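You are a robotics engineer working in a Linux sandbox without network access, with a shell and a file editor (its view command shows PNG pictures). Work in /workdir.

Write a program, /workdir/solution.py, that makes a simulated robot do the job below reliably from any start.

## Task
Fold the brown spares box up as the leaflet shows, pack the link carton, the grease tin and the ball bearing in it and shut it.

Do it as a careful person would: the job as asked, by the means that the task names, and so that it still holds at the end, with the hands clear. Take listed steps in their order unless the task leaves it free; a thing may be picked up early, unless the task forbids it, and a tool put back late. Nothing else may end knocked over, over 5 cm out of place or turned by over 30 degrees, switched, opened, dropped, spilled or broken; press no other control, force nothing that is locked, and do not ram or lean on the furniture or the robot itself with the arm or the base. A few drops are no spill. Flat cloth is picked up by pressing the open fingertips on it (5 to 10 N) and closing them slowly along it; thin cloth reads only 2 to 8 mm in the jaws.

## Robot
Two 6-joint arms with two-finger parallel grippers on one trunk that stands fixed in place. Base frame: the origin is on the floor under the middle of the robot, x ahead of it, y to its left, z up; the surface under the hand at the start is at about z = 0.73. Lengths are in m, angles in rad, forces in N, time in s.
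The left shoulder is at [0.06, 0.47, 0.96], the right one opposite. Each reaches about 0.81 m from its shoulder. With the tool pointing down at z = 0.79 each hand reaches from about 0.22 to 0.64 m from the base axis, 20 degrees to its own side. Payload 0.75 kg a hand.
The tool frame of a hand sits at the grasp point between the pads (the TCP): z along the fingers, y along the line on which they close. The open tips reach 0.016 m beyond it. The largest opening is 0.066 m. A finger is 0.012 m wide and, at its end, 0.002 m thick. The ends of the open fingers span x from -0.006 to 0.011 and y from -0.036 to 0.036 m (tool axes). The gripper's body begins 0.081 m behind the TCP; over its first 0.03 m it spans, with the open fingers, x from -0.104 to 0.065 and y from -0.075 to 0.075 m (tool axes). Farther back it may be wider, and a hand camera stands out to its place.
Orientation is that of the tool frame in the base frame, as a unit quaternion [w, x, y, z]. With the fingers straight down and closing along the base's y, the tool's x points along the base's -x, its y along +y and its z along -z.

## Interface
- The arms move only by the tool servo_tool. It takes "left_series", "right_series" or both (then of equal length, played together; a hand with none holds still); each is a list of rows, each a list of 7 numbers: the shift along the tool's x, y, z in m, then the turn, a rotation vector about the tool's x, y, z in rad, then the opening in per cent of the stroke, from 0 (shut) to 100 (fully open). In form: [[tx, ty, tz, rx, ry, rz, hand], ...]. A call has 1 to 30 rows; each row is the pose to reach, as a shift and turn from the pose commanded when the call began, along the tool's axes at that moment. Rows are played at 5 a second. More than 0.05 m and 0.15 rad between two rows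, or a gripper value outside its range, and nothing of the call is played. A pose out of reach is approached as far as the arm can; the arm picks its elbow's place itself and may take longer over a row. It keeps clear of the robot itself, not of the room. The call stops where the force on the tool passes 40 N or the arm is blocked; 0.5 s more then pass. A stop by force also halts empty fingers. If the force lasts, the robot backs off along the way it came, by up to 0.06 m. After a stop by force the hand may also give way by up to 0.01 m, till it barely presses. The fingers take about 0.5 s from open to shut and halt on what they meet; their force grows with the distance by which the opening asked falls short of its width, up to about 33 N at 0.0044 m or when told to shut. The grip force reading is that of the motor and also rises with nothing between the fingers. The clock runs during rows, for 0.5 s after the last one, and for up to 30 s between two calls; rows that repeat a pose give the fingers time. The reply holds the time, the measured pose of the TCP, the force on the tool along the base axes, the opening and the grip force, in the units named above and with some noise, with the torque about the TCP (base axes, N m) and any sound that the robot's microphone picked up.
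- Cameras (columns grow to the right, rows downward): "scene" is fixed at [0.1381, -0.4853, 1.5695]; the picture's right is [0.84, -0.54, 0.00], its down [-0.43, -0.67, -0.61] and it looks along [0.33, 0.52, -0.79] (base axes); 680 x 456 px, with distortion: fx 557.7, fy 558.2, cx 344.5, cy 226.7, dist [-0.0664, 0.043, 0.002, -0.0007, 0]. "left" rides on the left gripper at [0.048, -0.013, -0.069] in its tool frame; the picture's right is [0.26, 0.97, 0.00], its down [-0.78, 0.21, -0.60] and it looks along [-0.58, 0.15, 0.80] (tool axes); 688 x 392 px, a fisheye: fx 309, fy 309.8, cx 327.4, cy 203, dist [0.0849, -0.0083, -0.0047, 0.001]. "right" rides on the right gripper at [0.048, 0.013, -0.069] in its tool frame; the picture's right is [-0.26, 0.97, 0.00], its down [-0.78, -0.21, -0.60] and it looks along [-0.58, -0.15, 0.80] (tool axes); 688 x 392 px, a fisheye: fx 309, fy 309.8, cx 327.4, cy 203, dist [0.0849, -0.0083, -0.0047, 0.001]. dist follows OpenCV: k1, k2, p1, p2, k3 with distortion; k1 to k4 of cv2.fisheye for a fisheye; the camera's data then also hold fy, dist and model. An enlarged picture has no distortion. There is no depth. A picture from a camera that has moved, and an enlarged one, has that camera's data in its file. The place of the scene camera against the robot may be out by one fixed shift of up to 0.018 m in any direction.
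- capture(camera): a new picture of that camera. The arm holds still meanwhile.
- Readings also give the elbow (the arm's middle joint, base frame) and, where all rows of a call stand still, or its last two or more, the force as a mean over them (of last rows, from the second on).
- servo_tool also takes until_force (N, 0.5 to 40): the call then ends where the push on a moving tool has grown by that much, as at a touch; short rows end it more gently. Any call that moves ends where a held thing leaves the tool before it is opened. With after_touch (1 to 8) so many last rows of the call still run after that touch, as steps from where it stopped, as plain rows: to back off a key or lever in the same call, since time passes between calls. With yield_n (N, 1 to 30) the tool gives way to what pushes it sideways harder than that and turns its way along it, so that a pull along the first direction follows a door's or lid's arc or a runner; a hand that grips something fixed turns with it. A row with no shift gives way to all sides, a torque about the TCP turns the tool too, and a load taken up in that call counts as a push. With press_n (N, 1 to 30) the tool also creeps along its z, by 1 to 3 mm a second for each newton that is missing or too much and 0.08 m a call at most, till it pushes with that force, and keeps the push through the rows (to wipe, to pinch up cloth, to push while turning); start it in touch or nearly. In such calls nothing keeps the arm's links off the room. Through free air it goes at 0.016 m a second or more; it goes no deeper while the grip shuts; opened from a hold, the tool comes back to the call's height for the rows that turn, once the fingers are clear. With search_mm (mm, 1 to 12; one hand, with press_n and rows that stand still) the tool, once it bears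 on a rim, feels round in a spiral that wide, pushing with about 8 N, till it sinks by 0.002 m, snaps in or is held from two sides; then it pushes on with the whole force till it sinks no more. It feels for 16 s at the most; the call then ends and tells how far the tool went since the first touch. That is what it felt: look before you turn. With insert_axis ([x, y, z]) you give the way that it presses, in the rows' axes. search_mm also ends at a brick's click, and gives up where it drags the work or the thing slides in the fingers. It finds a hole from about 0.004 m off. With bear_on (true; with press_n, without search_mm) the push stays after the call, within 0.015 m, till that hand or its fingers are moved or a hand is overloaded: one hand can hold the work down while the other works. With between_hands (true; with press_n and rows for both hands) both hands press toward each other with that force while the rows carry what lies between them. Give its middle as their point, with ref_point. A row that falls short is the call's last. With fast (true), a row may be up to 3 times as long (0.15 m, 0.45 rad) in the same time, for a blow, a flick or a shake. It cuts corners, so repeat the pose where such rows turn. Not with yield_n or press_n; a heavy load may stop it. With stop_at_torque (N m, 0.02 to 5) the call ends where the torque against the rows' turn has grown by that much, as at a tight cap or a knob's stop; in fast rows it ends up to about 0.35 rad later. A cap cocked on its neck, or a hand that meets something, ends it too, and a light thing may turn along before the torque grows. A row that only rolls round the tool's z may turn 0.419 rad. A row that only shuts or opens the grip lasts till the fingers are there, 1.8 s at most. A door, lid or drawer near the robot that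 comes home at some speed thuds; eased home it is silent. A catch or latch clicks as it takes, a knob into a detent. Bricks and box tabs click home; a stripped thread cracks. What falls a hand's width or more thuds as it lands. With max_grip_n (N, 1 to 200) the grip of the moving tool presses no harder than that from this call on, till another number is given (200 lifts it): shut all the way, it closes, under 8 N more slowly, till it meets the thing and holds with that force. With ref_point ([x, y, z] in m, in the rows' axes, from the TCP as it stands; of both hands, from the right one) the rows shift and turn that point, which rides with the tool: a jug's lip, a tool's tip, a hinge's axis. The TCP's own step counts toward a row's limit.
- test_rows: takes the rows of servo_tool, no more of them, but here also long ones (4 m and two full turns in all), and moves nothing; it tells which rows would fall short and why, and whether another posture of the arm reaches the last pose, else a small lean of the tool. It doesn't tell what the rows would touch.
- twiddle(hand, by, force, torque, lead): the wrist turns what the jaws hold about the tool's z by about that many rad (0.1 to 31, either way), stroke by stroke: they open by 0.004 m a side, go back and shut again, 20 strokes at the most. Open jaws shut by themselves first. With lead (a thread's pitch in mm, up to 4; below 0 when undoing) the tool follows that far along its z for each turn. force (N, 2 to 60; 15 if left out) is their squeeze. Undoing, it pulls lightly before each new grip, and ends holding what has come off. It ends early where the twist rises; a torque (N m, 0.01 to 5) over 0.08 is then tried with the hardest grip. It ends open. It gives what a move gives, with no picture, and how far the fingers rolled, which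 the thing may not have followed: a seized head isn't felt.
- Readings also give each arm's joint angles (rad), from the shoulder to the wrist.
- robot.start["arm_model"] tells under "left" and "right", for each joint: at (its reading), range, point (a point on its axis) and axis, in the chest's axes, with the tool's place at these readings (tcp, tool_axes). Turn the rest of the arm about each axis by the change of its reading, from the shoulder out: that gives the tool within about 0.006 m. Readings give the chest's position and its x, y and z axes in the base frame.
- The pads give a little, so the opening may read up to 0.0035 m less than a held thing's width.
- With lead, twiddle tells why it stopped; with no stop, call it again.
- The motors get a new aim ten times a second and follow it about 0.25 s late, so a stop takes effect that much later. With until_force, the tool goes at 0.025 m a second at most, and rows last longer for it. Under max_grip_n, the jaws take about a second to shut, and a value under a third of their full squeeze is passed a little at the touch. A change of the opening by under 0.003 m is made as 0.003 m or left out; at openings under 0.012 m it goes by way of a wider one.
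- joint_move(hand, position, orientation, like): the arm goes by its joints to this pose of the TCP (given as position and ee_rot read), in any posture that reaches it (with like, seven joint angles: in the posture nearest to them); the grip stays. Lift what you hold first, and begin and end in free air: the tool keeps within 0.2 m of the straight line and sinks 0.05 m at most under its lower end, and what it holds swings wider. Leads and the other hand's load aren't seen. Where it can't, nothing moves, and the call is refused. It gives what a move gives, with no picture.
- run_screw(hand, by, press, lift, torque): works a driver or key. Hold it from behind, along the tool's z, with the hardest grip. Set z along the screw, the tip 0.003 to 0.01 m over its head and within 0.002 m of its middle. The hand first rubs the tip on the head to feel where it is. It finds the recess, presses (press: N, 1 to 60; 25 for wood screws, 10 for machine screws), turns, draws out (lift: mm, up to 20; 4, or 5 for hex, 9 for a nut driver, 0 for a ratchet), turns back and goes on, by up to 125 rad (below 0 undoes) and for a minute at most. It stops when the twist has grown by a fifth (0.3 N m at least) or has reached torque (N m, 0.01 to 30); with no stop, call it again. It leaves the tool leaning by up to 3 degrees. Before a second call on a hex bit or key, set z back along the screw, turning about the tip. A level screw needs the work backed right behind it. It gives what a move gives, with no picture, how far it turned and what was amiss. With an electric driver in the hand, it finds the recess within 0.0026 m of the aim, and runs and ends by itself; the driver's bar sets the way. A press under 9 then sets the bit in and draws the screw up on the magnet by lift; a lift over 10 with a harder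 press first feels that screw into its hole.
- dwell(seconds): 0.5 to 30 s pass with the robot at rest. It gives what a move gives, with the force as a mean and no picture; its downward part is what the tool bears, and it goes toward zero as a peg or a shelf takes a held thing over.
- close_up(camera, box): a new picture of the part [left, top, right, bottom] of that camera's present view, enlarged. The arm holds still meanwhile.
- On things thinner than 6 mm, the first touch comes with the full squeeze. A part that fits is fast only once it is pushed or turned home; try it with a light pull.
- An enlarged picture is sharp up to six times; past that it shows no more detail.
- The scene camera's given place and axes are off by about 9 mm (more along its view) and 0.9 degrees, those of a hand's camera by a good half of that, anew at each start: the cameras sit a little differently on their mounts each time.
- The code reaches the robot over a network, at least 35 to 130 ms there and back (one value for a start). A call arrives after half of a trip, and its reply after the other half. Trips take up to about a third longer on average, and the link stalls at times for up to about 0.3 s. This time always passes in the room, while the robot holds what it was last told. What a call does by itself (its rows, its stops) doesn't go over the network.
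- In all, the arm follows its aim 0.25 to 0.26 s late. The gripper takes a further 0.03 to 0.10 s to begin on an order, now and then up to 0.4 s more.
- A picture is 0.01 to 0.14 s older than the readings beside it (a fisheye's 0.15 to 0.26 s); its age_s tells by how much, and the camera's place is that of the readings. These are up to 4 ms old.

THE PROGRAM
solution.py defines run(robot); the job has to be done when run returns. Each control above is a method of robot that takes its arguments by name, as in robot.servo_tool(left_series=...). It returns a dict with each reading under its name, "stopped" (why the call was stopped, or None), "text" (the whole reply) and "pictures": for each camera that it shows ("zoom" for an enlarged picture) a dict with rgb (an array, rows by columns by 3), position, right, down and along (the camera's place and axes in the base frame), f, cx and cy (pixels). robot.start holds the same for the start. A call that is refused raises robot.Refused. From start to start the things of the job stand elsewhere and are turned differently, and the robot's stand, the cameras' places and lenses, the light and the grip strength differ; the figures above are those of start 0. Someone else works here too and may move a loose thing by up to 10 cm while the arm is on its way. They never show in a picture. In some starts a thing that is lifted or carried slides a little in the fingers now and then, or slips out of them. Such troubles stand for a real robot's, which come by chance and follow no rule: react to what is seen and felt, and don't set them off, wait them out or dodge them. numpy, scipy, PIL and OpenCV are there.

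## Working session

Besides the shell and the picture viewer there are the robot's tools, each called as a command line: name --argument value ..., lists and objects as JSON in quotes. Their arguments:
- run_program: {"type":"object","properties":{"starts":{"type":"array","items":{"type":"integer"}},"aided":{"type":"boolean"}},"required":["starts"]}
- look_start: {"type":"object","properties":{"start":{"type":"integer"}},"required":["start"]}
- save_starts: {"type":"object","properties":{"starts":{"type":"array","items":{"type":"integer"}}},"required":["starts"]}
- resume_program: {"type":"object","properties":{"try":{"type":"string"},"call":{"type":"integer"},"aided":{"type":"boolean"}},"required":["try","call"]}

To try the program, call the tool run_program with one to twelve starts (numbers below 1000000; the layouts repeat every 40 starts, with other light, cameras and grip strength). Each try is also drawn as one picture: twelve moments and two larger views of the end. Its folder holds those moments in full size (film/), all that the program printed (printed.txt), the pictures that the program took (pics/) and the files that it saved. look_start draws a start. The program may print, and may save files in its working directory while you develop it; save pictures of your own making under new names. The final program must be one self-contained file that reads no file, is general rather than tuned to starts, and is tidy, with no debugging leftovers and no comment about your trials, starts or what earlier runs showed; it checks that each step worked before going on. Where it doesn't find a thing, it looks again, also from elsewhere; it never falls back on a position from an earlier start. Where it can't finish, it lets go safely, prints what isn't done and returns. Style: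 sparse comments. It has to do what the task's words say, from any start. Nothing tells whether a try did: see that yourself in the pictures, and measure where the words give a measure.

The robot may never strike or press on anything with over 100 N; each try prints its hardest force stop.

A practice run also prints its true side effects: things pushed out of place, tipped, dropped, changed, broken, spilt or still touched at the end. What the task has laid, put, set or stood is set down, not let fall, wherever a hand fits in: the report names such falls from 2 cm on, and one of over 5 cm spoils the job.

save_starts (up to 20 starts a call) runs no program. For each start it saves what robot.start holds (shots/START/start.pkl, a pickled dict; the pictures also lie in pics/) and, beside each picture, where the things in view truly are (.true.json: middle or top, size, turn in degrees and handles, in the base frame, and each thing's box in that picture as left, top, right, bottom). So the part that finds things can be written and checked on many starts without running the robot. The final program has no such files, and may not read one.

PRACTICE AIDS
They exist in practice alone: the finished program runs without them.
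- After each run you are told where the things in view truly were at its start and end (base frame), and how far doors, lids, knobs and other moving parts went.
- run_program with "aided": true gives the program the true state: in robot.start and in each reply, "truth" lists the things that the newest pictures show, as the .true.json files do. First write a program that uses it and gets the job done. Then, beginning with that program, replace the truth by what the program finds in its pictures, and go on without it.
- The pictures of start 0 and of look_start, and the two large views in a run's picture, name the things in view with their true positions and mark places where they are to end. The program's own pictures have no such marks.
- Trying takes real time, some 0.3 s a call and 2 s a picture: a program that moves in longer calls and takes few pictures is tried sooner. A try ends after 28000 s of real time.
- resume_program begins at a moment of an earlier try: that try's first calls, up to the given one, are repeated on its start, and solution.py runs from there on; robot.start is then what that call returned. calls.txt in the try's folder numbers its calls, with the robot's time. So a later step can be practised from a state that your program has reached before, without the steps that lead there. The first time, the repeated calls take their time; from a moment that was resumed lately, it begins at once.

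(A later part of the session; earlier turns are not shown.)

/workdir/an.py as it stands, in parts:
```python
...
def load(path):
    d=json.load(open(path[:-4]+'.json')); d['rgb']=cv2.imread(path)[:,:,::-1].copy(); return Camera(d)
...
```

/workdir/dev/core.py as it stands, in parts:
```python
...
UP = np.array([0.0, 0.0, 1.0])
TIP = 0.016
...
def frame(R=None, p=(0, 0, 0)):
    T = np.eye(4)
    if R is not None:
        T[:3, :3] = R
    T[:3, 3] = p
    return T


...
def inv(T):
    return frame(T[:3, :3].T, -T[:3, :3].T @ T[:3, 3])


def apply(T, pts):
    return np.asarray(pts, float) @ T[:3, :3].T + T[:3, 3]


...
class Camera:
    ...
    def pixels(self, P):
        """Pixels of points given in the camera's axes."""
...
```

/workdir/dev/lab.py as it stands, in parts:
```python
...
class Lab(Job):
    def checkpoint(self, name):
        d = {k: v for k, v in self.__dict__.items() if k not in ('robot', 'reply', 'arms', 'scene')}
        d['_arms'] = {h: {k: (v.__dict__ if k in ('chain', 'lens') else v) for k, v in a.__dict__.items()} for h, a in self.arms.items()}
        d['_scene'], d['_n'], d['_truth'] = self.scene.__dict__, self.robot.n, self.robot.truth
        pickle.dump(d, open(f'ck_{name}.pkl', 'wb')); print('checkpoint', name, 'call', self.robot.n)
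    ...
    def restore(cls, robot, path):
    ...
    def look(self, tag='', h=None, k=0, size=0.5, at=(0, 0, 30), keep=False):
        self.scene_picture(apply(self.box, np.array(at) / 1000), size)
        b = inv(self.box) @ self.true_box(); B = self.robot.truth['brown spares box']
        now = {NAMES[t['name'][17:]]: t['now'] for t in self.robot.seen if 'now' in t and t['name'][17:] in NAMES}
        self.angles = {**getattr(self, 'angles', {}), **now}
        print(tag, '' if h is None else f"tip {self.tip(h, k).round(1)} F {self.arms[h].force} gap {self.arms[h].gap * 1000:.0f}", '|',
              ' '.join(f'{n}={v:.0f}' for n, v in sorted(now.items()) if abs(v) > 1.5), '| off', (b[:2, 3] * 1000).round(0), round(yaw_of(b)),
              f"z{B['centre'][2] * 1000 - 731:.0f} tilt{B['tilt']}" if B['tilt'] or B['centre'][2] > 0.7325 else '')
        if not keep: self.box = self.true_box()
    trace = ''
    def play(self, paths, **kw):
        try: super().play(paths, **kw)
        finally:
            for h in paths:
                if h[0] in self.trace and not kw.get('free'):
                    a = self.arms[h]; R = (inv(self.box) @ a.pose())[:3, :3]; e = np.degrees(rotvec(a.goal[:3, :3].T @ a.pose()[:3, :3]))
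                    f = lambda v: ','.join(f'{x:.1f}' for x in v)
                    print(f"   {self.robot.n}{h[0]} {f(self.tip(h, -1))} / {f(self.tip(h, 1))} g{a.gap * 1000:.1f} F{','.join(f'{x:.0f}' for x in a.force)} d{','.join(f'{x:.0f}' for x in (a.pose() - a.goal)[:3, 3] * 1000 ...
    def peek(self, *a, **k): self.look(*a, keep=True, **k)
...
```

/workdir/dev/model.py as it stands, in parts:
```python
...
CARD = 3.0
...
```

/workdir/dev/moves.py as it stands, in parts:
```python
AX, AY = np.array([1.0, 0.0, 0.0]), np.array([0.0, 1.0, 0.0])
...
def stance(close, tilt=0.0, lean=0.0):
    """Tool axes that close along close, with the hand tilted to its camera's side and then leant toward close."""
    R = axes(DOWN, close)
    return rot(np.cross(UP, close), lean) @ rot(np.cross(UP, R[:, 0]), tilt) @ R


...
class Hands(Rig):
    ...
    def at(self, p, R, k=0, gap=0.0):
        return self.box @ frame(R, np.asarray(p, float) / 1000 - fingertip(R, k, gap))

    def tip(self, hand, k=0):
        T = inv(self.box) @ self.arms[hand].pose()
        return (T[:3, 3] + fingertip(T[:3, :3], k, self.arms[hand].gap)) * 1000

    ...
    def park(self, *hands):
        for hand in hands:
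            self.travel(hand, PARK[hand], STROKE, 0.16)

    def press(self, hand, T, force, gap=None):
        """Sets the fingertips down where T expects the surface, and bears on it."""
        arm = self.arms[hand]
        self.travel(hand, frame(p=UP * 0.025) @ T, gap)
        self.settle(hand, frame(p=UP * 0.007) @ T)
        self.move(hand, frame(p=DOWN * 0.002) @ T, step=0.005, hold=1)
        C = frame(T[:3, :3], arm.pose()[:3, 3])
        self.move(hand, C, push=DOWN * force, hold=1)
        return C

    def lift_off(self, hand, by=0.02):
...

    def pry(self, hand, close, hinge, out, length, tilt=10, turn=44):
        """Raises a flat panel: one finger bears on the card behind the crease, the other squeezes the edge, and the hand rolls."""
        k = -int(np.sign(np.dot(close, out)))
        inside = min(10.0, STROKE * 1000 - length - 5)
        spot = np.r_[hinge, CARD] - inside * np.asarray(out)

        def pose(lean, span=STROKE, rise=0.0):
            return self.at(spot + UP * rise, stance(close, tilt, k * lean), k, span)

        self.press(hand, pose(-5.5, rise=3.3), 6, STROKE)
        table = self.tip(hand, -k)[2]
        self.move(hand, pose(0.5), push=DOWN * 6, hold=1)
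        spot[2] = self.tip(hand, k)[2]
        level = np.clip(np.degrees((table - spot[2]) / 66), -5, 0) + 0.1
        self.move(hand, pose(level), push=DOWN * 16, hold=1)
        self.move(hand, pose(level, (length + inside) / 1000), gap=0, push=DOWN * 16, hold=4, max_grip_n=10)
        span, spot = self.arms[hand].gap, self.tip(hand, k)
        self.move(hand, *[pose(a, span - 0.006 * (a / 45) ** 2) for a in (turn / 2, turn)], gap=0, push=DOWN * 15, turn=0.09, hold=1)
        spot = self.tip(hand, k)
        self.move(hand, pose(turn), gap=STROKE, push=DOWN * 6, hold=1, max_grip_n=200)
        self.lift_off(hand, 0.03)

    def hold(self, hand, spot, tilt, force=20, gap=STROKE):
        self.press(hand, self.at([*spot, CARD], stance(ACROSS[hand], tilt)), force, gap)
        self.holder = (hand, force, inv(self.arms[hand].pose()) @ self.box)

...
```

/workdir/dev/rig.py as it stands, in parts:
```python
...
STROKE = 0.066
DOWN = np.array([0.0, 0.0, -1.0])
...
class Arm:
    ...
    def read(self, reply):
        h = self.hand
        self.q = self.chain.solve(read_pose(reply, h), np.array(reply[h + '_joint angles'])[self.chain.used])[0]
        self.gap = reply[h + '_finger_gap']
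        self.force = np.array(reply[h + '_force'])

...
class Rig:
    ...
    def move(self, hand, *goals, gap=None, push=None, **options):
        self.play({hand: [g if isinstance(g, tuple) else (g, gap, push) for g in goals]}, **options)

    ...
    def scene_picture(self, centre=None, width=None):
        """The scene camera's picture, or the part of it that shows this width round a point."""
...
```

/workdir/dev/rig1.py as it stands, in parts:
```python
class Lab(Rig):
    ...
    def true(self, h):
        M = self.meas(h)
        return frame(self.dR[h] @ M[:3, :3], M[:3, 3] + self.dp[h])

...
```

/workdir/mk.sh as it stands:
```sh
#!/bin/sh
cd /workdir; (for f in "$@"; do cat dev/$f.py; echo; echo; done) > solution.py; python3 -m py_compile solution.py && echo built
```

resume_program --try "025_start12" --call 48 --aided true

```text
start 12: the program crashed; ended at 157 s after 46 calls; force stops 1, the hardest at 57 N; side effects: spares box is still touched; picture: runs/026_start12/film.png
truly, at the start (base frame, m): brown spares box middle [0.421, 0.032, 0.731], turned -1.0 degrees; link carton middle [0.562, -0.223, 0.739], turned -148.0 degrees; brown spares box inside top [0.421, 0.034, 0.733], turned -1.0 degrees; grease tin middle [0.316, -0.218, 0.739], turned 109.0 degrees; ball bearing middle [0.461, -0.201, 0.739], turned -28.0 degrees; brown spares box left side middle [0.314, 0.034, 0.731], turned to 0.0 degrees (shut 90.0, open 0.0); brown spares box left back ear middle [0.316, 0.145, 0.731], turned to 0.0 degrees (shut 90.0, open 0.0); brown spares box back wall middle [0.423, 0.144, 0.731], turned to -0.0 degrees (shut 90.0, open 0.0); wheel fork middle [0.404, -0.439, 0.751], turned -88.0 degrees; brown spares box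 left front ear middle [0.312, -0.078, 0.731], turned to -0.0 degrees (shut 90.0, open 0.0); brown spares box left lid wing middle [0.329, 0.255, 0.731], turned to 0.0 degrees (shut 90.0, open 0.0); brown spares box inner wall middle [0.417, -0.136, 0.731], turned to 0.0 degrees (shut 90.0, open 0.0); brown spares box front wall middle [0.418, -0.08, 0.731], turned to -0.0 degrees (shut 90.0, open 0.0); brown spares box lid middle [0.425, 0.25, 0.731], turned to 0.0 degrees (shut 90.0, open 0.0); wheel fork middle [0.274, -0.437, 0.751], turned -92.0 degrees; wheel fork middle [0.404, -0.509, 0.751], turned -93.0 degrees
truly, at the end (base frame, m): brown spares box middle [0.416, 0.148, 0.731], turned -7.0 degrees; link carton middle [0.562, -0.223, 0.739], turned -148.0 degrees; brown spares box inside top [0.416, 0.15, 0.733], turned -7.0 degrees; grease tin middle [0.316, -0.218, 0.739], turned 109.0 degrees; brown spares box left side middle [0.311, 0.16, 0.741], turned to 22.2 degrees (shut 90.0, open 0.0); brown spares box front wall middle [0.403, 0.037, 0.732], turned to 0.3 degrees (shut 90.0, open 0.0); brown spares box wall top middle [0.399, 0.009, 0.732], turned to 4.4 degrees (shut 90.0, open 0.0); brown spares box left back ear middle [0.325, 0.271, 0.741], turned to 1.0 degrees (shut 90.0, open 0.0); brown spares box right front ear middle [0.508, 0.024, 0.732], turned to 0.2 degrees (shut 90.0, open 0.0); brown spares box right side middle [0.522, 0.136, 0.732], turned to 0.1 degrees (shut 90.0, open 0.0); brown spares box inner wall middle [0.396, -0.019, 0.734], turned to -1.3 degrees (shut 90.0, open 0.0); brown spares box left front ear middle [0.299, 0.048, 0.741], turned to 1.0 degrees (shut 90.0, open 0.0); brown spares box back wall middle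 [0.428, 0.259, 0.731], turned to 0.0 degrees (shut 90.0, open 0.0); brown spares box right back ear middle [0.534, 0.246, 0.732], turned to 0.6 degrees (shut 90.0, open 0.0); brown spares box left lid wing middle [0.345, 0.379, 0.732], turned to 0.1 degrees (shut 90.0, open 0.0); brown spares box lid middle [0.441, 0.365, 0.731], turned to -0.0 degrees (shut 90.0, open 0.0)
truly, parts that move: brown spares box left side turns from 90 (shut) to 0 (open) degrees: 0 at the start, 0 to 51.8 on the way, 22.2 at the end; brown spares box left back ear turns from 90 (shut) to 0 (open) degrees: 0 at the start, 0 to 1 on the way, 1 at the end; brown spares box back wall turns from 90 (shut) to 0 (open) degrees: -0 at the start, -0 to -0 on the way, 0 at the end; brown spares box left front ear turns from 90 (shut) to 0 (open) degrees: -0 at the start, -0 to 1.2 on the way, 1 at the end; brown spares box left lid wing turns from 90 (shut) to 0 (open) degrees: 0 at the start, 0 to 0.1 on the way, 0.1 at the end; brown spares box inner wall turns from 90 (shut) to 0 (open) degrees: 0 at the start, -1.4 to 0.1 on the way, -1.3 at the end; brown spares box front wall turns from 90 (shut) to 0 (open) degrees: -0 at the start, -0.2 to 1.2 on the way, 0.3 at the end; brown spares box lid turns from 90 (shut) to 0 (open) degrees: 0 at the start, 0 to 0 on the way, -0 at the end
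t9
   64l 71.2,0.0,10.2 / 136.8,0.1,3.7 g65.9 F1,0,-1 d-0,0,-3 r0.1,0.0,-0.0
   65l 71.3,-0.6,10.1 / 136.9,-0.7,3.8 g65.9 F2,-1,-2 d-0,-1,-3 r-0.0,0.1,0.0
   66l 73.7,-2.3,8.9 / 139.4,-2.6,3.5 g65.9 F-3,3,6 d2,-2,5 r-0.7,-0.5,0.4
   67l 73.9,-2.6,9.6 / 139.6,-2.6,3.6 g65.9 F-4,2,6 d0,-0,0 r-0.3,0.1,0.1
   68l 73.1,-1.8,3.7 / 138.8,-1.5,4.7 g65.7 F5,-3,7 d1,-2,1 r-0.4,-0.2,-0.2
   69l 72.8,-1.5,3.9 / 137.9,-1.4,4.4 g65.1 F2,-2,17 d1,-1,0 r-0.4,-0.3,0.1
   70l 74.2,-1.3,3.5 / 128.0,-1.5,3.8 g53.8 F1,-3,21 d-1,-1,-0 r-0.2,-0.2,0.2
   71l 79.6,0.7,4.7 / 80.0,0.7,5.1 g0.6 F1,-2,4 d-11,2,-15 r2.0,0.5,0.5
   72l 78.0,0.5,4.5 / 125.4,0.3,49.6 g65.5 F-3,3,6 d-2,-0,-0 r0.4,-0.1,0.1
   73l 76.1,0.7,29.9 / 124.1,0.9,75.0 g65.9 F1,-2,-3 d-1,0,-5 r0.8,-0.1,-0.3
far  | top=4 | off [27.  7.] -4 
near  |  | off [ 5. -1.] 0 
checkpoint pried call 87
   90r 54.1,-51.5,9.2 / -11.8,-51.3,9.3 g65.9 F1,1,-0 d3,-2,-1 r0.1,-0.2,0.1
   91r 50.3,-53.7,4.2 / -15.6,-53.2,4.5 g65.9 F3,4,-2 d-1,-3,-6 r0.0,0.5,0.5
   92r 52.8,-47.9,4.1 / -13.1,-47.6,3.6 g65.9 F0,0,1 d2,2,3 r0.5,-0.4,-0.1
   93r 51.5,-49.6,3.1 / -14.2,-49.0,3.1 g65.7 F0,2,22 d-1,-1,-1 r0.3,0.3,0.4
Traceback (most recent call last):
  File "solution.py", line 921, in run
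    g.fold_side(s); g.trace=''; g.park('left'); g.lift_off('right'); g.look('side')
    ~~~~~~~~~~~^^^
  File "solution.py", line 820, in fold_side
    self.travel('left', start, STROKE)
    ~~~~~~~~~~~^^^^^^^^^^^^^^^^^^^^^^^
  File "solution.py", line 734, in travel
    self.move(hand, (up, None, None), (over, gap, None), (T, gap, None), step=0.03, free=True)
    ~~~~~~~~~^^^^^^^^^^^^^^^^^^^^^^^^^^^^^^^^^^^^^^^^^^^^^^^^^^^^^^^^^^^^^^^^^^^^^^^^^^^^^^^^^
  File "solution.py", line 543, in move
    self.play({hand: [g if isinstance(g, tuple) else (g, gap, push) for g in goals]}, **options)
    ~~~~~~~~~^^^^^^^^^^^^^^^^^^^^^^^^^^^^^^^^^^^^^^^^^^^^^^^^^^^^^^^^^^^^^^^^^^^^^^^^^^^^^^^^^^^
  File "solution.py", line 899, in play
    try: super().play(paths, **kw)
         ~~~~~~~~~~~~^^^^^^^^^^^^^
  File "solution.py", line 537, in play
    raise Trouble(reply['stopped'])
<run_path>.Trouble: stopped in row 23 (left hand): the force on the tool passed its limit at 57 N (the readings are from after the stop); the commanded pose is now the measured one
```

```bash
cd /workdir && head -16 runs/026_start12/printed.txt; ls runs/026_start12/pics; python3 mont.py - : 3 600
```

```text
   51l -0.2,-194.6,4.7 / -0.3,-129.0,11.1 g65.9 F1,-0,-1 d-0,0,-2 r-0.1,-0.0,-0.1
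   52l -2.3,-194.7,4.5 / -2.0,-129.1,11.0 g65.9 F0,1,-1 d-2,-0,-2 r-0.1,0.4,0.3
   53l -2.3,-194.5,0.2 / -2.0,-129.4,6.8 g65.5 F-5,7,6 d-2,-0,2 r-0.3,0.3,0.3
   54l -2.2,-194.5,0.2 / -2.3,-129.5,6.7 g65.3 F-0,-1,14 d-0,0,-0 r-0.2,0.3,-0.1
   55l -2.9,-194.6,2.9 / -2.5,-128.7,3.0 g65.9 F0,-2,11 d-3,0,-0 r-0.5,0.4,0.4
   56l -2.3,-194.5,0.1 / -2.4,-129.3,3.1 g65.3 F-5,8,21 d-2,0,-0 r-0.3,0.5,0.1
   57l -2.4,-193.7,0.7 / -2.3,-131.3,3.0 g62.4 F3,-6,21 d-3,-3,0 r0.2,0.1,0.1
   58l -2.6,-141.4,14.3 / -2.7,-134.0,4.6 g12.2 F1,-0,13 d0,9,-15 r-1.7,0.2,-0.4
   59l -1.8,-172.5,56.1 / -1.7,-133.8,3.3 g65.5 F-2,1,4 d1,0,-2 r-0.2,0.1,0.1
   60l -3.9,-172.6,79.5 / -3.5,-133.8,26.2 g65.9 F2,-3,-2 d-2,0,-7 r-0.0,0.3,0.4
inner  | top=4 | off [-2. -4.] 0 z21 tilt9
   64l 71.2,0.0,10.2 / 136.8,0.1,3.7 g65.9 F1,0,-1 d-0,0,-3 r0.1,0.0,-0.0
   65l 71.3,-0.6,10.1 / 136.9,-0.7,3.8 g65.9 F2,-1,-2 d-0,-1,-3 r-0.0,0.1,0.0
   66l 73.7,-2.3,8.9 / 139.4,-2.6,3.5 g65.9 F-3,3,6 d2,-2,5 r-0.7,-0.5,0.4
   67l 73.9,-2.6,9.6 / 139.6,-2.6,3.6 g65.9 F-4,2,6 d0,-0,0 r-0.3,0.1,0.1
   68l 73.1,-1.8,3.7 / 138.8,-1.5,4.7 g65.7 F5,-3,7 d1,-2,1 r-0.4,-0.2,-0.2
062_zoom.json
062_zoom.png
078_zoom.json
078_zoom.png
094_zoom.json
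094_zoom.png
110_zoom.json
110_zoom.png
```

View /workdir/runs/026_start12/film.png

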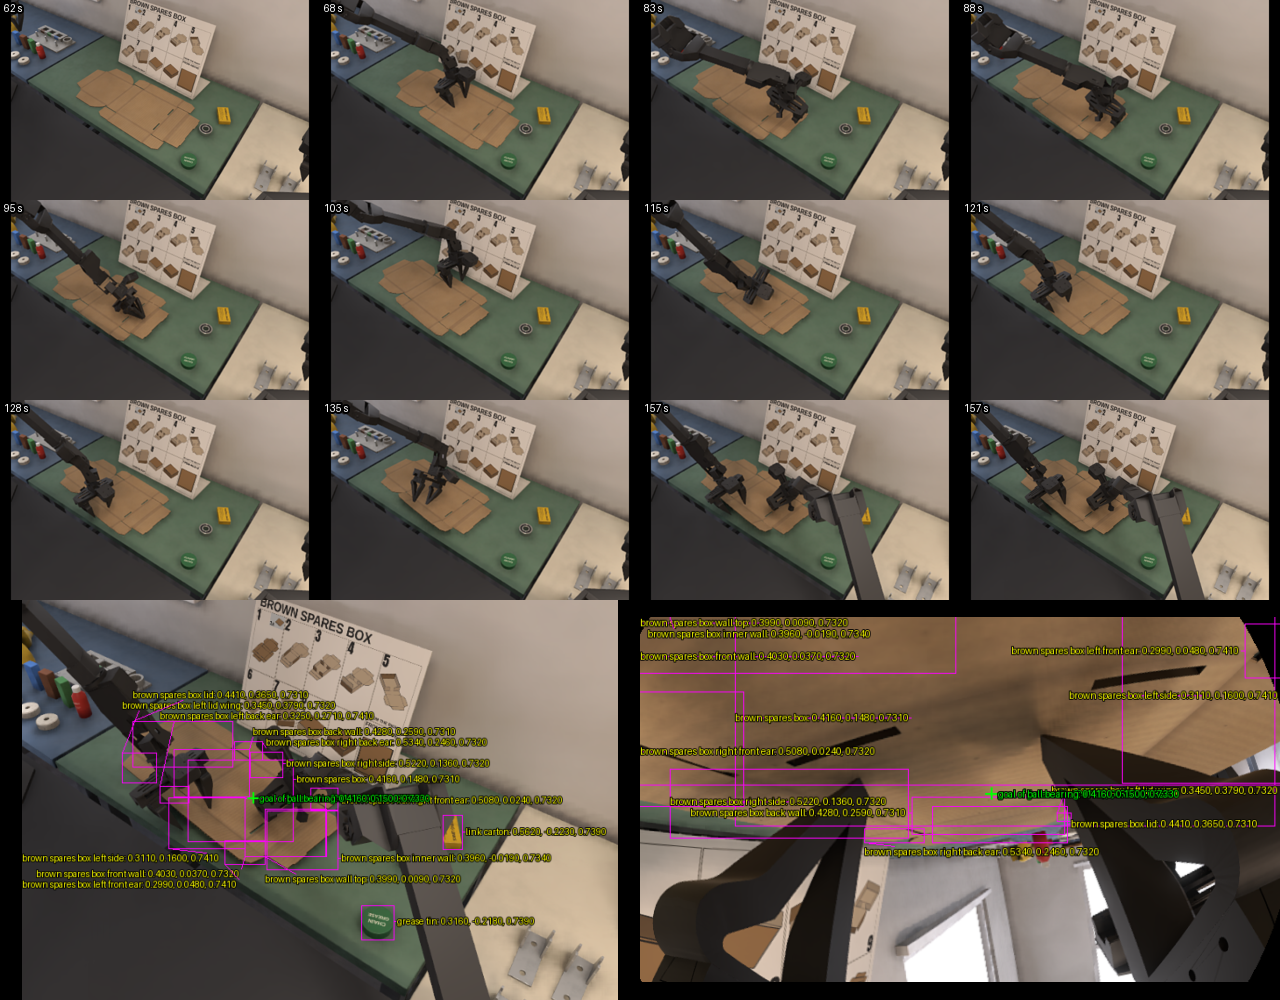

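```bash
cd /workdir && python3 mont.py - 1,3 2 680
```

```text
(no output)
```

View /workdir/pics/m.png

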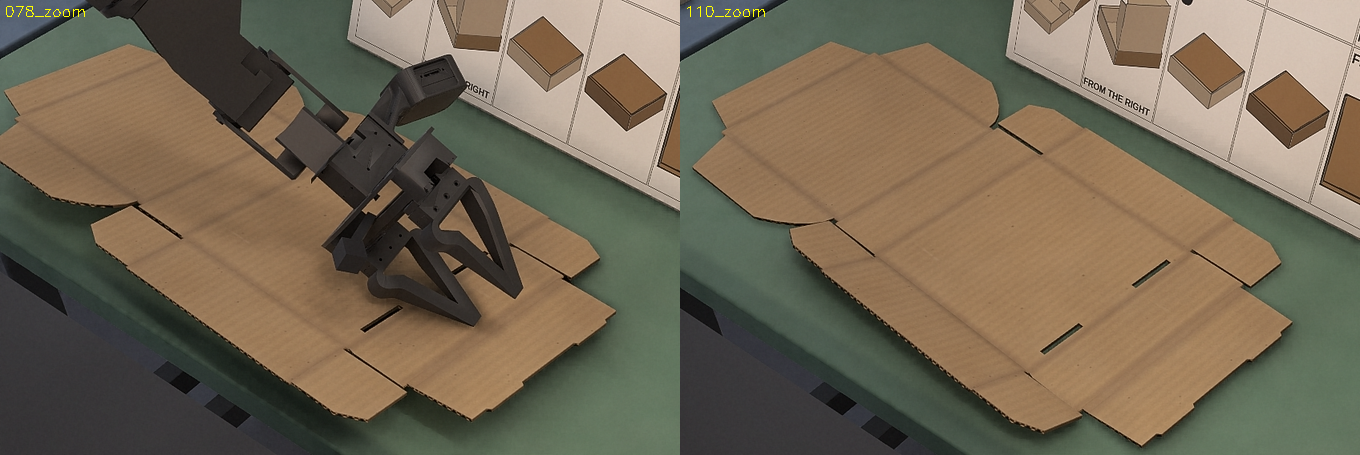

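```bash
cd /workdir && python3 - <<'E'
import json,glob
for f in sorted(glob.glob('shots/0/pics/*true.json')): 
    d=json.load(open(f)); d=d if isinstance(d,list) else d.get('things',d); print(f,len(d))
print(d[0])
E
python3 - <<'E'
s=open('/workdir/dev/lab.py').read()
s=s.replace("    trace = ''\n","""    trace = ''
    def tipzoom(self, h, k, w=60):
        a = self.arms[h]; u, v = a.lens.pixels(apply(inv(a.mount), [0.003, k * a.gap / 2, TIP]))
        self.robot.close_up(camera=h, box=[int(u - w), int(v - w * .6), int(u + w), int(v + w * .6)])
""")
open('/workdir/dev/lab.py','w').write(s)
E
cat > dev/e17.py <<'E'
def run(robot):
    g = Lab.restore(robot, '/workdir/runs/025_start12/ck_dragged.pkl')
    g.trace = 'l'; h = 'left'; k = -1; spot = np.array([71.5, 0, 3.])
    def pose(lean, span=STROKE, rise=0.0):
        return g.at(spot + UP * rise, stance(AX, 10, k * lean), k, span)
    g.press(h, pose(-2), 15, STROKE); g.tipzoom(h, 1)
    spot[2] = g.tip(h, k)[2]
    g.move(h, pose(-2, 0.060), gap=0, push=DOWN * 15, hold=4, max_grip_n=10); g.tipzoom(h, 1)
    span, spot = g.arms[h].gap, g.tip(h, k)
    for a in (2, 6, 10, 14, 18, 24, 32):
        g.move(h, pose(a, span - 0.003 * (a / 45) ** 2), gap=0, push=DOWN * 15); g.tipzoom(h, 1)
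        print(g.robot.reply if 0 else g.reply['left_grip_force'], [t['now'] for t in g.robot.seen if t['name'].endswith('right side')])
E
./mk.sh core model vision kin rig calib moves job lab e17
```

```text
shots/0/pics/000_left.true.json 16
shots/0/pics/000_right.true.json 16
shots/0/pics/000_scene.true.json 16
{'name': 'brown spares box', 'centre': [0.383, 0.051, 0.731], 'size': [0.163, 0.173, 0.003], 'yaw': 5.0, 'tilt': 0, 'foot_top_z': [0.73, 0.733], 'box': [252, 202, 378, 308]}
built
```

resume_program --try "025_start12" --call 48 --aided true

```text
start 12: the program ran to its end; ended at 93 s after 22 calls; force stops 0; side effects: spares box is still touched; picture: runs/027_start12/film.png
truly, at the start (base frame, m): brown spares box middle [0.421, 0.032, 0.731], turned -1.0 degrees; link carton middle [0.562, -0.223, 0.739], turned -148.0 degrees; brown spares box inside top [0.421, 0.034, 0.733], turned -1.0 degrees; grease tin middle [0.316, -0.218, 0.739], turned 109.0 degrees; ball bearing middle [0.461, -0.201, 0.739], turned -28.0 degrees; brown spares box left side middle [0.314, 0.034, 0.731], turned to 0.0 degrees (shut 90.0, open 0.0); brown spares box left back ear middle [0.316, 0.145, 0.731], turned to 0.0 degrees (shut 90.0, open 0.0); brown spares box back wall middle [0.423, 0.144, 0.731], turned to -0.0 degrees (shut 90.0, open 0.0); wheel fork middle [0.404, -0.439, 0.751], turned -88.0 degrees; brown spares box left front ear middle [0.312, -0.078, 0.731], turned to -0.0 degrees (shut 90.0, open 0.0); brown spares box left lid wing middle [0.329, 0.255, 0.731], turned to 0.0 degrees (shut 90.0, open 0.0); brown spares box inner wall middle [0.417, -0.136, 0.731], turned to 0.0 degrees (shut 90.0, open 0.0); brown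 spares box front wall middle [0.418, -0.08, 0.731], turned to -0.0 degrees (shut 90.0, open 0.0); brown spares box lid middle [0.425, 0.25, 0.731], turned to 0.0 degrees (shut 90.0, open 0.0); wheel fork middle [0.274, -0.437, 0.751], turned -92.0 degrees; wheel fork middle [0.404, -0.509, 0.751], turned -93.0 degrees
truly, at the end (base frame, m): brown spares box middle [0.396, 0.146, 0.731], turned -2.0 degrees; link carton middle [0.562, -0.223, 0.739], turned -148.0 degrees; brown spares box inside top [0.396, 0.147, 0.733], turned -2.0 degrees; grease tin middle [0.316, -0.218, 0.739], turned 109.0 degrees; ball bearing middle [0.461, -0.201, 0.739], turned -28.0 degrees; brown spares box right side middle [0.503, 0.141, 0.733], turned to 3.9 degrees (shut 90.0, open 0.0); brown spares box right back ear middle [0.507, 0.253, 0.733], turned to 0.0 degrees (shut 90.0, open 0.0); brown spares box right front ear middle [0.498, 0.029, 0.733], turned to 0.0 degrees (shut 90.0, open 0.0); brown spares box front wall middle [0.392, 0.034, 0.732], turned to 0.1 degrees (shut 90.0, open 0.0); brown spares box back wall middle [0.401, 0.257, 0.732], turned to 0.0 degrees (shut 90.0, open 0.0); brown spares box wall top middle [0.391, 0.006, 0.732], turned to -0.0 degrees (shut 90.0, open 0.0); brown spares box left side middle [0.29, 0.15, 0.732], turned to 0.0 degrees (shut 90.0, open 0.0); brown spares box inner wall middle [0.39, -0.022, 0.732], turned to -0.0 degrees (shut 90.0, open 0.0); box leaflet middle [0.654, 0.125, 0.873], turned -92.0 degrees; brown spares box left back ear middle [0.294, 0.261, 0.732], turned to 0.0 degrees (shut 90.0, open 0.0); brown spares box left front ear middle [0.285, 0.038, 0.732], turned to 0.0 degrees (shut 90.0, open 0.0)
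truly, parts that move: brown spares box left side turns from 90 (shut) to 0 (open) degrees: 0 at the start, 0 to 0 on the way, 0 at the end; brown spares box left back ear turns from 90 (shut) to 0 (open) degrees: 0 at the start, 0 to 0 on the way, 0 at the end; brown spares box back wall turns from 90 (shut) to 0 (open) degrees: -0 at the start, -0 to -0 on the way, 0 at the end; brown spares box left front ear turns from 90 (shut) to 0 (open) degrees: -0 at the start, -0 to -0 on the way, 0 at the end; brown spares box left lid wing turns from 90 (shut) to 0 (open) degrees: 0 at the start, 0 to 0 on the way, 0 at the end; brown spares box inner wall turns from 90 (shut) to 0 (open) degrees: 0 at the start, 0 to 0 on the way, -0 at the end; brown spares box front wall turns from 90 (shut) to 0 (open) degrees: -0 at the start, -0 to 0.1 on the way, 0.1 at the end; brown spares box lid turns from 90 (shut) to 0 (open) degrees: 0 at the start, 0 to 0 on the way, -0 at the end
   51l 71.2,0.4,9.4 / 137.0,0.4,6.8 g65.9 F-4,3,1 d-0,0,-1 r0.3,0.0,-0.0
   52l 73.9,-0.8,3.4 / 139.7,-0.8,1.8 g65.9 F-1,2,4 d2,-1,3 r-0.6,-0.3,0.1
   53l 74.0,-0.6,3.5 / 139.4,-0.4,1.1 g65.5 F0,-0,20 d0,0,-0 r0.1,0.2,-0.2
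   55l 74.2,-0.5,3.8 / 132.1,-0.3,1.8 g58.0 F1,1,21 d2,-0,0 r0.0,-0.1,-0.2
   57l 74.1,-0.5,3.8 / 131.9,-0.2,5.1 g57.8 F3,-2,16 d0,0,-0 r0.6,-0.0,-0.4
9.0 [4.4]
   59l 74.2,-0.4,3.7 / 131.5,-0.2,8.9 g57.5 F3,-1,18 d0,0,-1 r0.7,0.2,-0.4
8.9 [9.0]
   61l 73.9,-0.2,3.9 / 130.4,0.0,13.6 g57.3 F1,-1,18 d-0,0,-0 r0.3,0.1,-0.3
9.5 [14.0]
   63l 73.8,-0.3,3.7 / 129.1,0.1,16.9 g56.9 F1,-0,18 d-1,0,-0 r0.6,0.1,-0.5
8.8 [18.4]
   65l 75.9,-0.4,3.9 / 118.3,-0.4,16.8 g44.3 F-5,2,23 d-4,0,-2 r1.0,0.6,-0.2
0.1 [3.9]
   67l 79.2,-0.8,4.1 / 105.8,-0.9,15.1 g28.8 F-4,3,19 d-7,-0,-6 r1.4,0.8,-0.2
0.0 [3.9]
   69l 84.0,-0.4,4.3 / 94.8,-0.4,10.7 g12.6 F-1,-1,9 d-8,0,-11 r1.5,0.5,-0.2
0.0 [3.9]
```

```bash
cd /workdir && python3 mont.py - 1:7 3 520
```

```text
(no output)
```

View /workdir/pics/m.png

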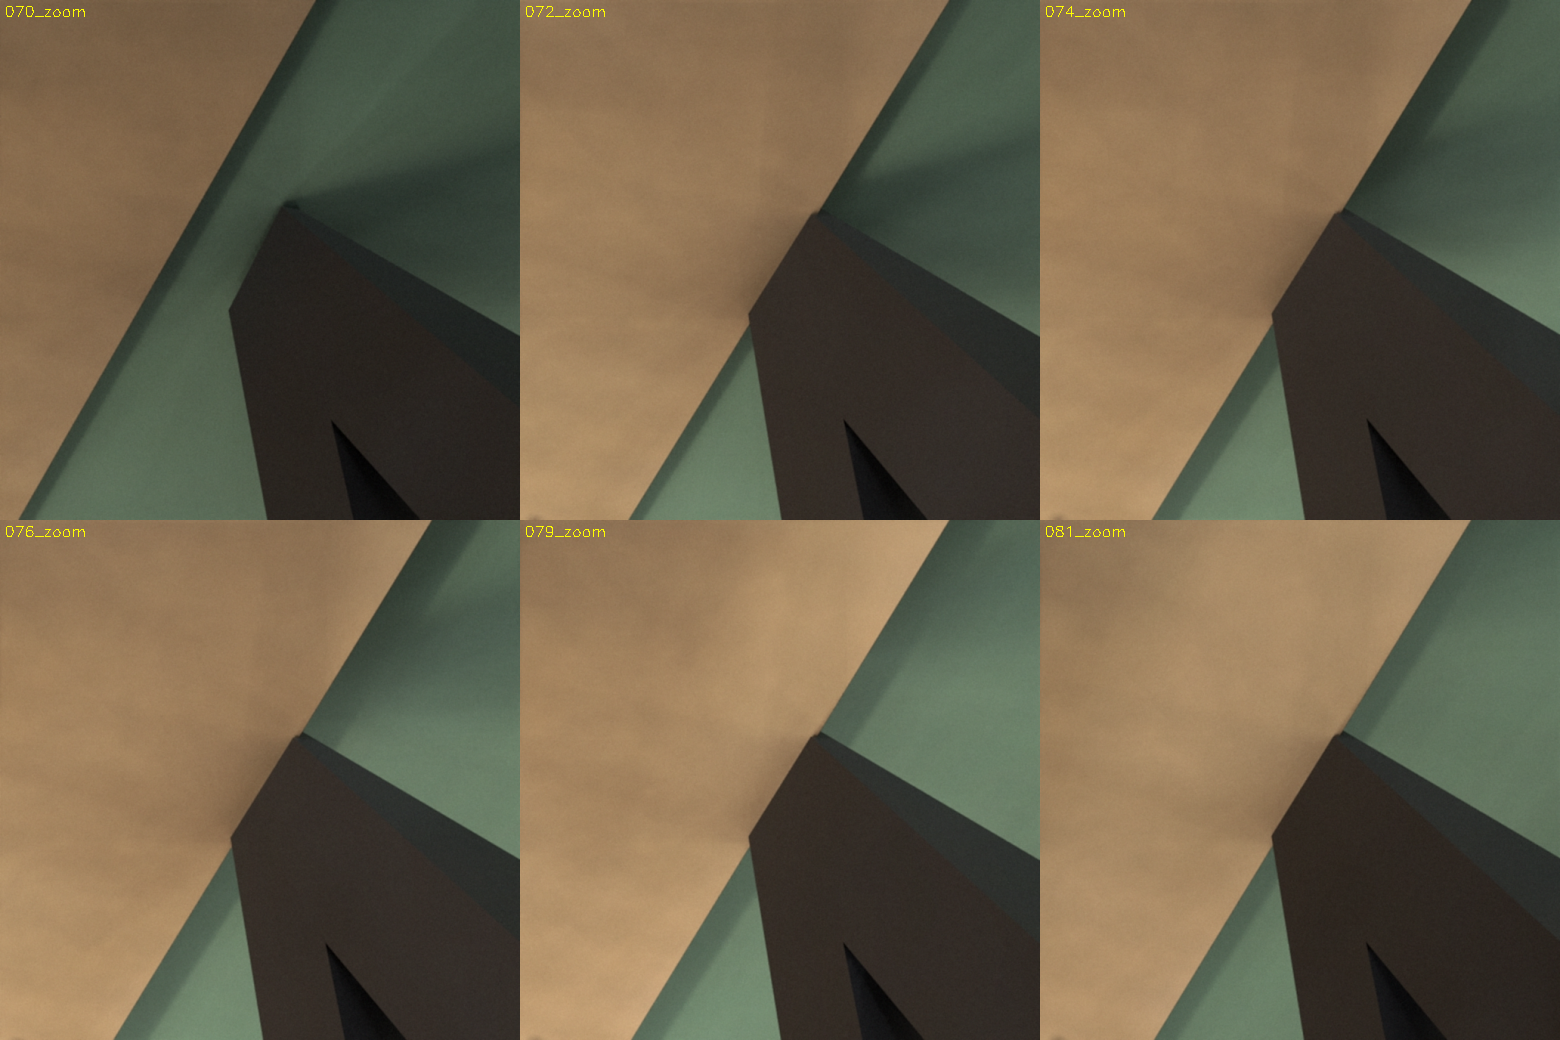

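```bash
cd /workdir && python3 - <<'E'
s=open('dev/moves.py').read()
i=s.index("    def pry("); j=s.index("    def hold(")
s=s[:i]+'''    def pry(self, hand, close, hinge, out, length, tilt=0, turn=42):
        """Raises a flat panel: one finger bears on the card behind the crease, the other squeezes the edge, and the hand rolls.

        The first, short roll leaves the edge a little off the table, so that the next grip takes it deeper."""
        arm, out = self.arms[hand], np.asarray(out, float)
        k = -int(np.sign(np.dot(close, out)))
        span = min(length + 14, 63) / 1000
        spot = np.r_[hinge, CARD] + (length - span * 1000 - 1.5) * out

        def pose(lean, gap, shift=(0, 0, 0)):
            return self.at(spot + shift, stance(close, tilt, k * lean), k, gap)

        self.press(hand, pose(-5, span, 7 * out + 2.5 * UP), 0, span)
        self.move(hand, pose(-5, span, 2 * UP), step=0.004, hold=1)
        self.move(hand, pose(-2, span), push=DOWN * 16, hold=1)
        for angle in (15, turn, turn, turn):
            spot = self.tip(hand, k)
            self.move(hand, pose(-2, span - 0.001), gap=span - 0.005, push=DOWN * 16, hold=2, max_grip_n=10)
            spot, held = self.tip(hand, k), arm.gap
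            slack = [0.001 * length * (a / 150) ** 2 for a in (angle / 2, angle)]
            self.move(hand, *[(pose(a, held - d), held - d - 0.005, DOWN * 16) for a, d in zip((angle / 2, angle), slack)], turn=0.09, hold=1)
            done = angle == turn and self.reply[hand + '_grip_force'] > 4
            spot = self.tip(hand, k)
            self.move(hand, pose(angle, STROKE), gap=STROKE, push=DOWN * 8, hold=1, max_grip_n=200)
            if done:
                break
            self.move(hand, pose(-2, STROKE), push=DOWN * 16, hold=1)
        self.move(hand, pose(angle, STROKE), pose(angle, STROKE) @ frame(p=[0, 0, -0.03]), step=0.012)

'''+s[j:]
s=s.replace("""        C = frame(T[:3, :3], arm.pose()[:3, 3])
        self.move(hand, C, push=DOWN * force, hold=1)
""","""        C = frame(T[:3, :3], arm.pose()[:3, 3])
        if force:
            self.move(hand, C, push=DOWN * force, hold=1)
""")
open('dev/moves.py','w').write(s)
s=open('dev/lab.py').read()
s=s.replace("""        self.scene_picture(apply(self.box, np.array(at) / 1000), size)
""","""        seen = []
        for c, w in (((0, -90, 20), 0.25), ((0, 130, 20), 0.3), (at, size)):
            self.scene_picture(apply(self.box, np.array(c) / 1000), w); seen += self.robot.seen
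""").replace("for t in self.robot.seen if 'now' in t","for t in seen if 'now' in t").replace("""if abs(v) > 1.5), '| off'""","""if abs(v) > 1.5), '?' * (14 - len(now)), '| off'""")
s=s.replace("""g{a.gap * 1000:.1f} F""","""g{a.gap * 1000:.1f}/{self.reply[h + '_grip_force']:.0f} F""")
open('dev/lab.py','w').write(s)
E
cat > dev/e17.py <<'E'
def run(robot):
    g = Lab.restore(robot, '/workdir/runs/025_start12/ck_dragged.pkl')
    g.trace = 'l'
    g.pry('left', AY, (0, -136.6), -AY, 53.4, 0, 52); g.look('inner')
    g.pry('left', AX, (81.5, 0), AX, 50.1); g.look('far')
    g.trace = ''
    g.pry('left', AX, (-81.5, 0), -AX, 50.1); g.park('left'); g.look('near')
    print([t['name'][-14:] for t in g.robot.seen])
    g.checkpoint('pried')
E
./mk.sh core model vision kin rig calib moves job lab e17
```

```text
built
```

resume_program --try "025_start12" --call 48 --aided true

```text
start 12: the program crashed; ended at 78 s after 0 calls; force stops 0; side effects: none; picture: runs/028_start12/film.png
truly, at the start (base frame, m): brown spares box middle [0.421, 0.032, 0.731], turned -1.0 degrees; link carton middle [0.562, -0.223, 0.739], turned -148.0 degrees; brown spares box inside top [0.421, 0.034, 0.733], turned -1.0 degrees; grease tin middle [0.316, -0.218, 0.739], turned 109.0 degrees; ball bearing middle [0.461, -0.201, 0.739], turned -28.0 degrees; brown spares box left side middle [0.314, 0.034, 0.731], turned to 0.0 degrees (shut 90.0, open 0.0); brown spares box left back ear middle [0.316, 0.145, 0.731], turned to 0.0 degrees (shut 90.0, open 0.0); brown spares box back wall middle [0.423, 0.144, 0.731], turned to -0.0 degrees (shut 90.0, open 0.0); wheel fork middle [0.404, -0.439, 0.751], turned -88.0 degrees; brown spares box left front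 ear middle [0.312, -0.078, 0.731], turned to -0.0 degrees (shut 90.0, open 0.0); brown spares box left lid wing middle [0.329, 0.255, 0.731], turned to 0.0 degrees (shut 90.0, open 0.0); brown spares box inner wall middle [0.417, -0.136, 0.731], turned to 0.0 degrees (shut 90.0, open 0.0); brown spares box front wall middle [0.418, -0.08, 0.731], turned to -0.0 degrees (shut 90.0, open 0.0); brown spares box lid middle [0.425, 0.25, 0.731], turned to 0.0 degrees (shut 90.0, open 0.0); wheel fork middle [0.274, -0.437, 0.751], turned -92.0 degrees; wheel fork middle [0.404, -0.509, 0.751], turned -93.0 degrees
truly, at the end (base frame, m): brown spares box middle [0.386, 0.148, 0.732], turned -3.0 degrees; link carton middle [0.562, -0.223, 0.739], turned -148.0 degrees; brown spares box inside top [0.386, 0.149, 0.733], turned -3.0 degrees; grease tin middle [0.316, -0.218, 0.739], turned 109.0 degrees; ball bearing middle [0.461, -0.201, 0.739], turned -28.0 degrees; brown spares box back wall middle [0.392, 0.259, 0.732], turned to -0.0 degrees (shut 90.0, open 0.0); brown spares box left side middle [0.28, 0.154, 0.732], turned to 0.0 degrees (shut 90.0, open 0.0); brown spares box left back ear middle [0.286, 0.265, 0.732], turned to 0.0 degrees (shut 90.0, open 0.0); brown spares box right side middle [0.493, 0.142, 0.732], turned to 0.0 degrees (shut 90.0, open 0.0); brown spares box right back ear middle [0.499, 0.253, 0.732], turned to 0.0 degrees (shut 90.0, open 0.0); brown spares box front wall middle [0.38, 0.036, 0.732], turned to 0.1 degrees (shut 90.0, open 0.0); brown spares box lid middle [0.398, 0.366, 0.731], turned to -0.0 degrees (shut 90.0, open 0.0); brown spares box wall top middle [0.378, 0.008, 0.732], turned to -0.0 degrees (shut 90.0, open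 0.0); brown spares box left front ear middle [0.274, 0.041, 0.732], turned to 0.0 degrees (shut 90.0, open 0.0); brown spares box right front ear middle [0.486, 0.029, 0.732], turned to 0.0 degrees (shut 90.0, open 0.0); brown spares box left lid wing middle [0.302, 0.374, 0.732], turned to 0.0 degrees (shut 90.0, open 0.0)
truly, parts that move: brown spares box left side turns from 90 (shut) to 0 (open) degrees: 0 at the start, 0 to 0 on the way, 0 at the end; brown spares box left back ear turns from 90 (shut) to 0 (open) degrees: 0 at the start, 0 to 0 on the way, 0 at the end; brown spares box back wall turns from 90 (shut) to 0 (open) degrees: -0 at the start, -0 to -0 on the way, -0 at the end; brown spares box left front ear turns from 90 (shut) to 0 (open) degrees: -0 at the start, -0 to -0 on the way, 0 at the end; brown spares box left lid wing turns from 90 (shut) to 0 (open) degrees: 0 at the start, 0 to 0 on the way, 0 at the end; brown spares box inner wall turns from 90 (shut) to 0 (open) degrees: 0 at the start, 0 to 0 on the way, 0 at the end; brown spares box front wall turns from 90 (shut) to 0 (open) degrees: -0 at the start, -0 to 0.1 on the way, 0.1 at the end; brown spares box lid turns from 90 (shut) to 0 (open) degrees: 0 at the start, 0 to 0 on the way, -0 at the end
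Traceback (most recent call last):
  File "solution.py", line 927, in run
    g.pry('left', AY, (0, -136.6), -AY, 53.4, 0, 52); g.look('inner')
    ~~~~~^^^^^^^^^^^^^^^^^^^^^^^^^^^^^^^^^^^^^^^^^^^
  File "solution.py", line 776, in pry
    self.press(hand, pose(-5, span, 7 * out + 2.5 * UP), 0, span)
    ~~~~~~~~~~^^^^^^^^^^^^^^^^^^^^^^^^^^^^^^^^^^^^^^^^^^^^^^^^^^^
  File "solution.py", line 743, in press
    self.travel(hand, frame(p=UP * 0.025) @ T, gap)
    ~~~~~~~~~~~^^^^^^^^^^^^^^^^^^^^^^^^^^^^^^^^^^^^
  File "solution.py", line 734, in travel
    self.move(hand, (up, None, None), (over, gap, None), (T, gap, None), step=0.03, free=True)
    ~~~~~~~~~^^^^^^^^^^^^^^^^^^^^^^^^^^^^^^^^^^^^^^^^^^^^^^^^^^^^^^^^^^^^^^^^^^^^^^^^^^^^^^^^^
  File "solution.py", line 543, in move
    self.play({hand: [g if isinstance(g, tuple) else (g, gap, push) for g in goals]}, **options)
    ~~~~~~~~~^^^^^^^^^^^^^^^^^^^^^^^^^^^^^^^^^^^^^^^^^^^^^^^^^^^^^^^^^^^^^^^^^^^^^^^^^^^^^^^^^^^
  File "solution.py", line 912, in play
    try: super().play(paths, **kw)
         ~~~~~~~~~~~~^^^^^^^^^^^^^
  File "solution.py", line 522, in play
    orders = {h: self.arms[h].orders(rows[h][1:]) for h in paths}
                 ~~~~~~~~~~~~~~~~~~~^^^^^^^^^^^^^
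  File "solution.py", line 474, in orders
    raise Trouble(f'the {self.hand} hand cannot reach {T[:3, 3].round(3)}')
<run_path>.Trouble: the left hand cannot reach [ 0.389 -0.017  0.84 ]
```

```bash
cd /workdir && sed -i 's/53.4, 0, 52/53.4, 12, 52/' dev/e17.py && ./mk.sh core model vision kin rig calib moves job lab e17
```

```text
built
```

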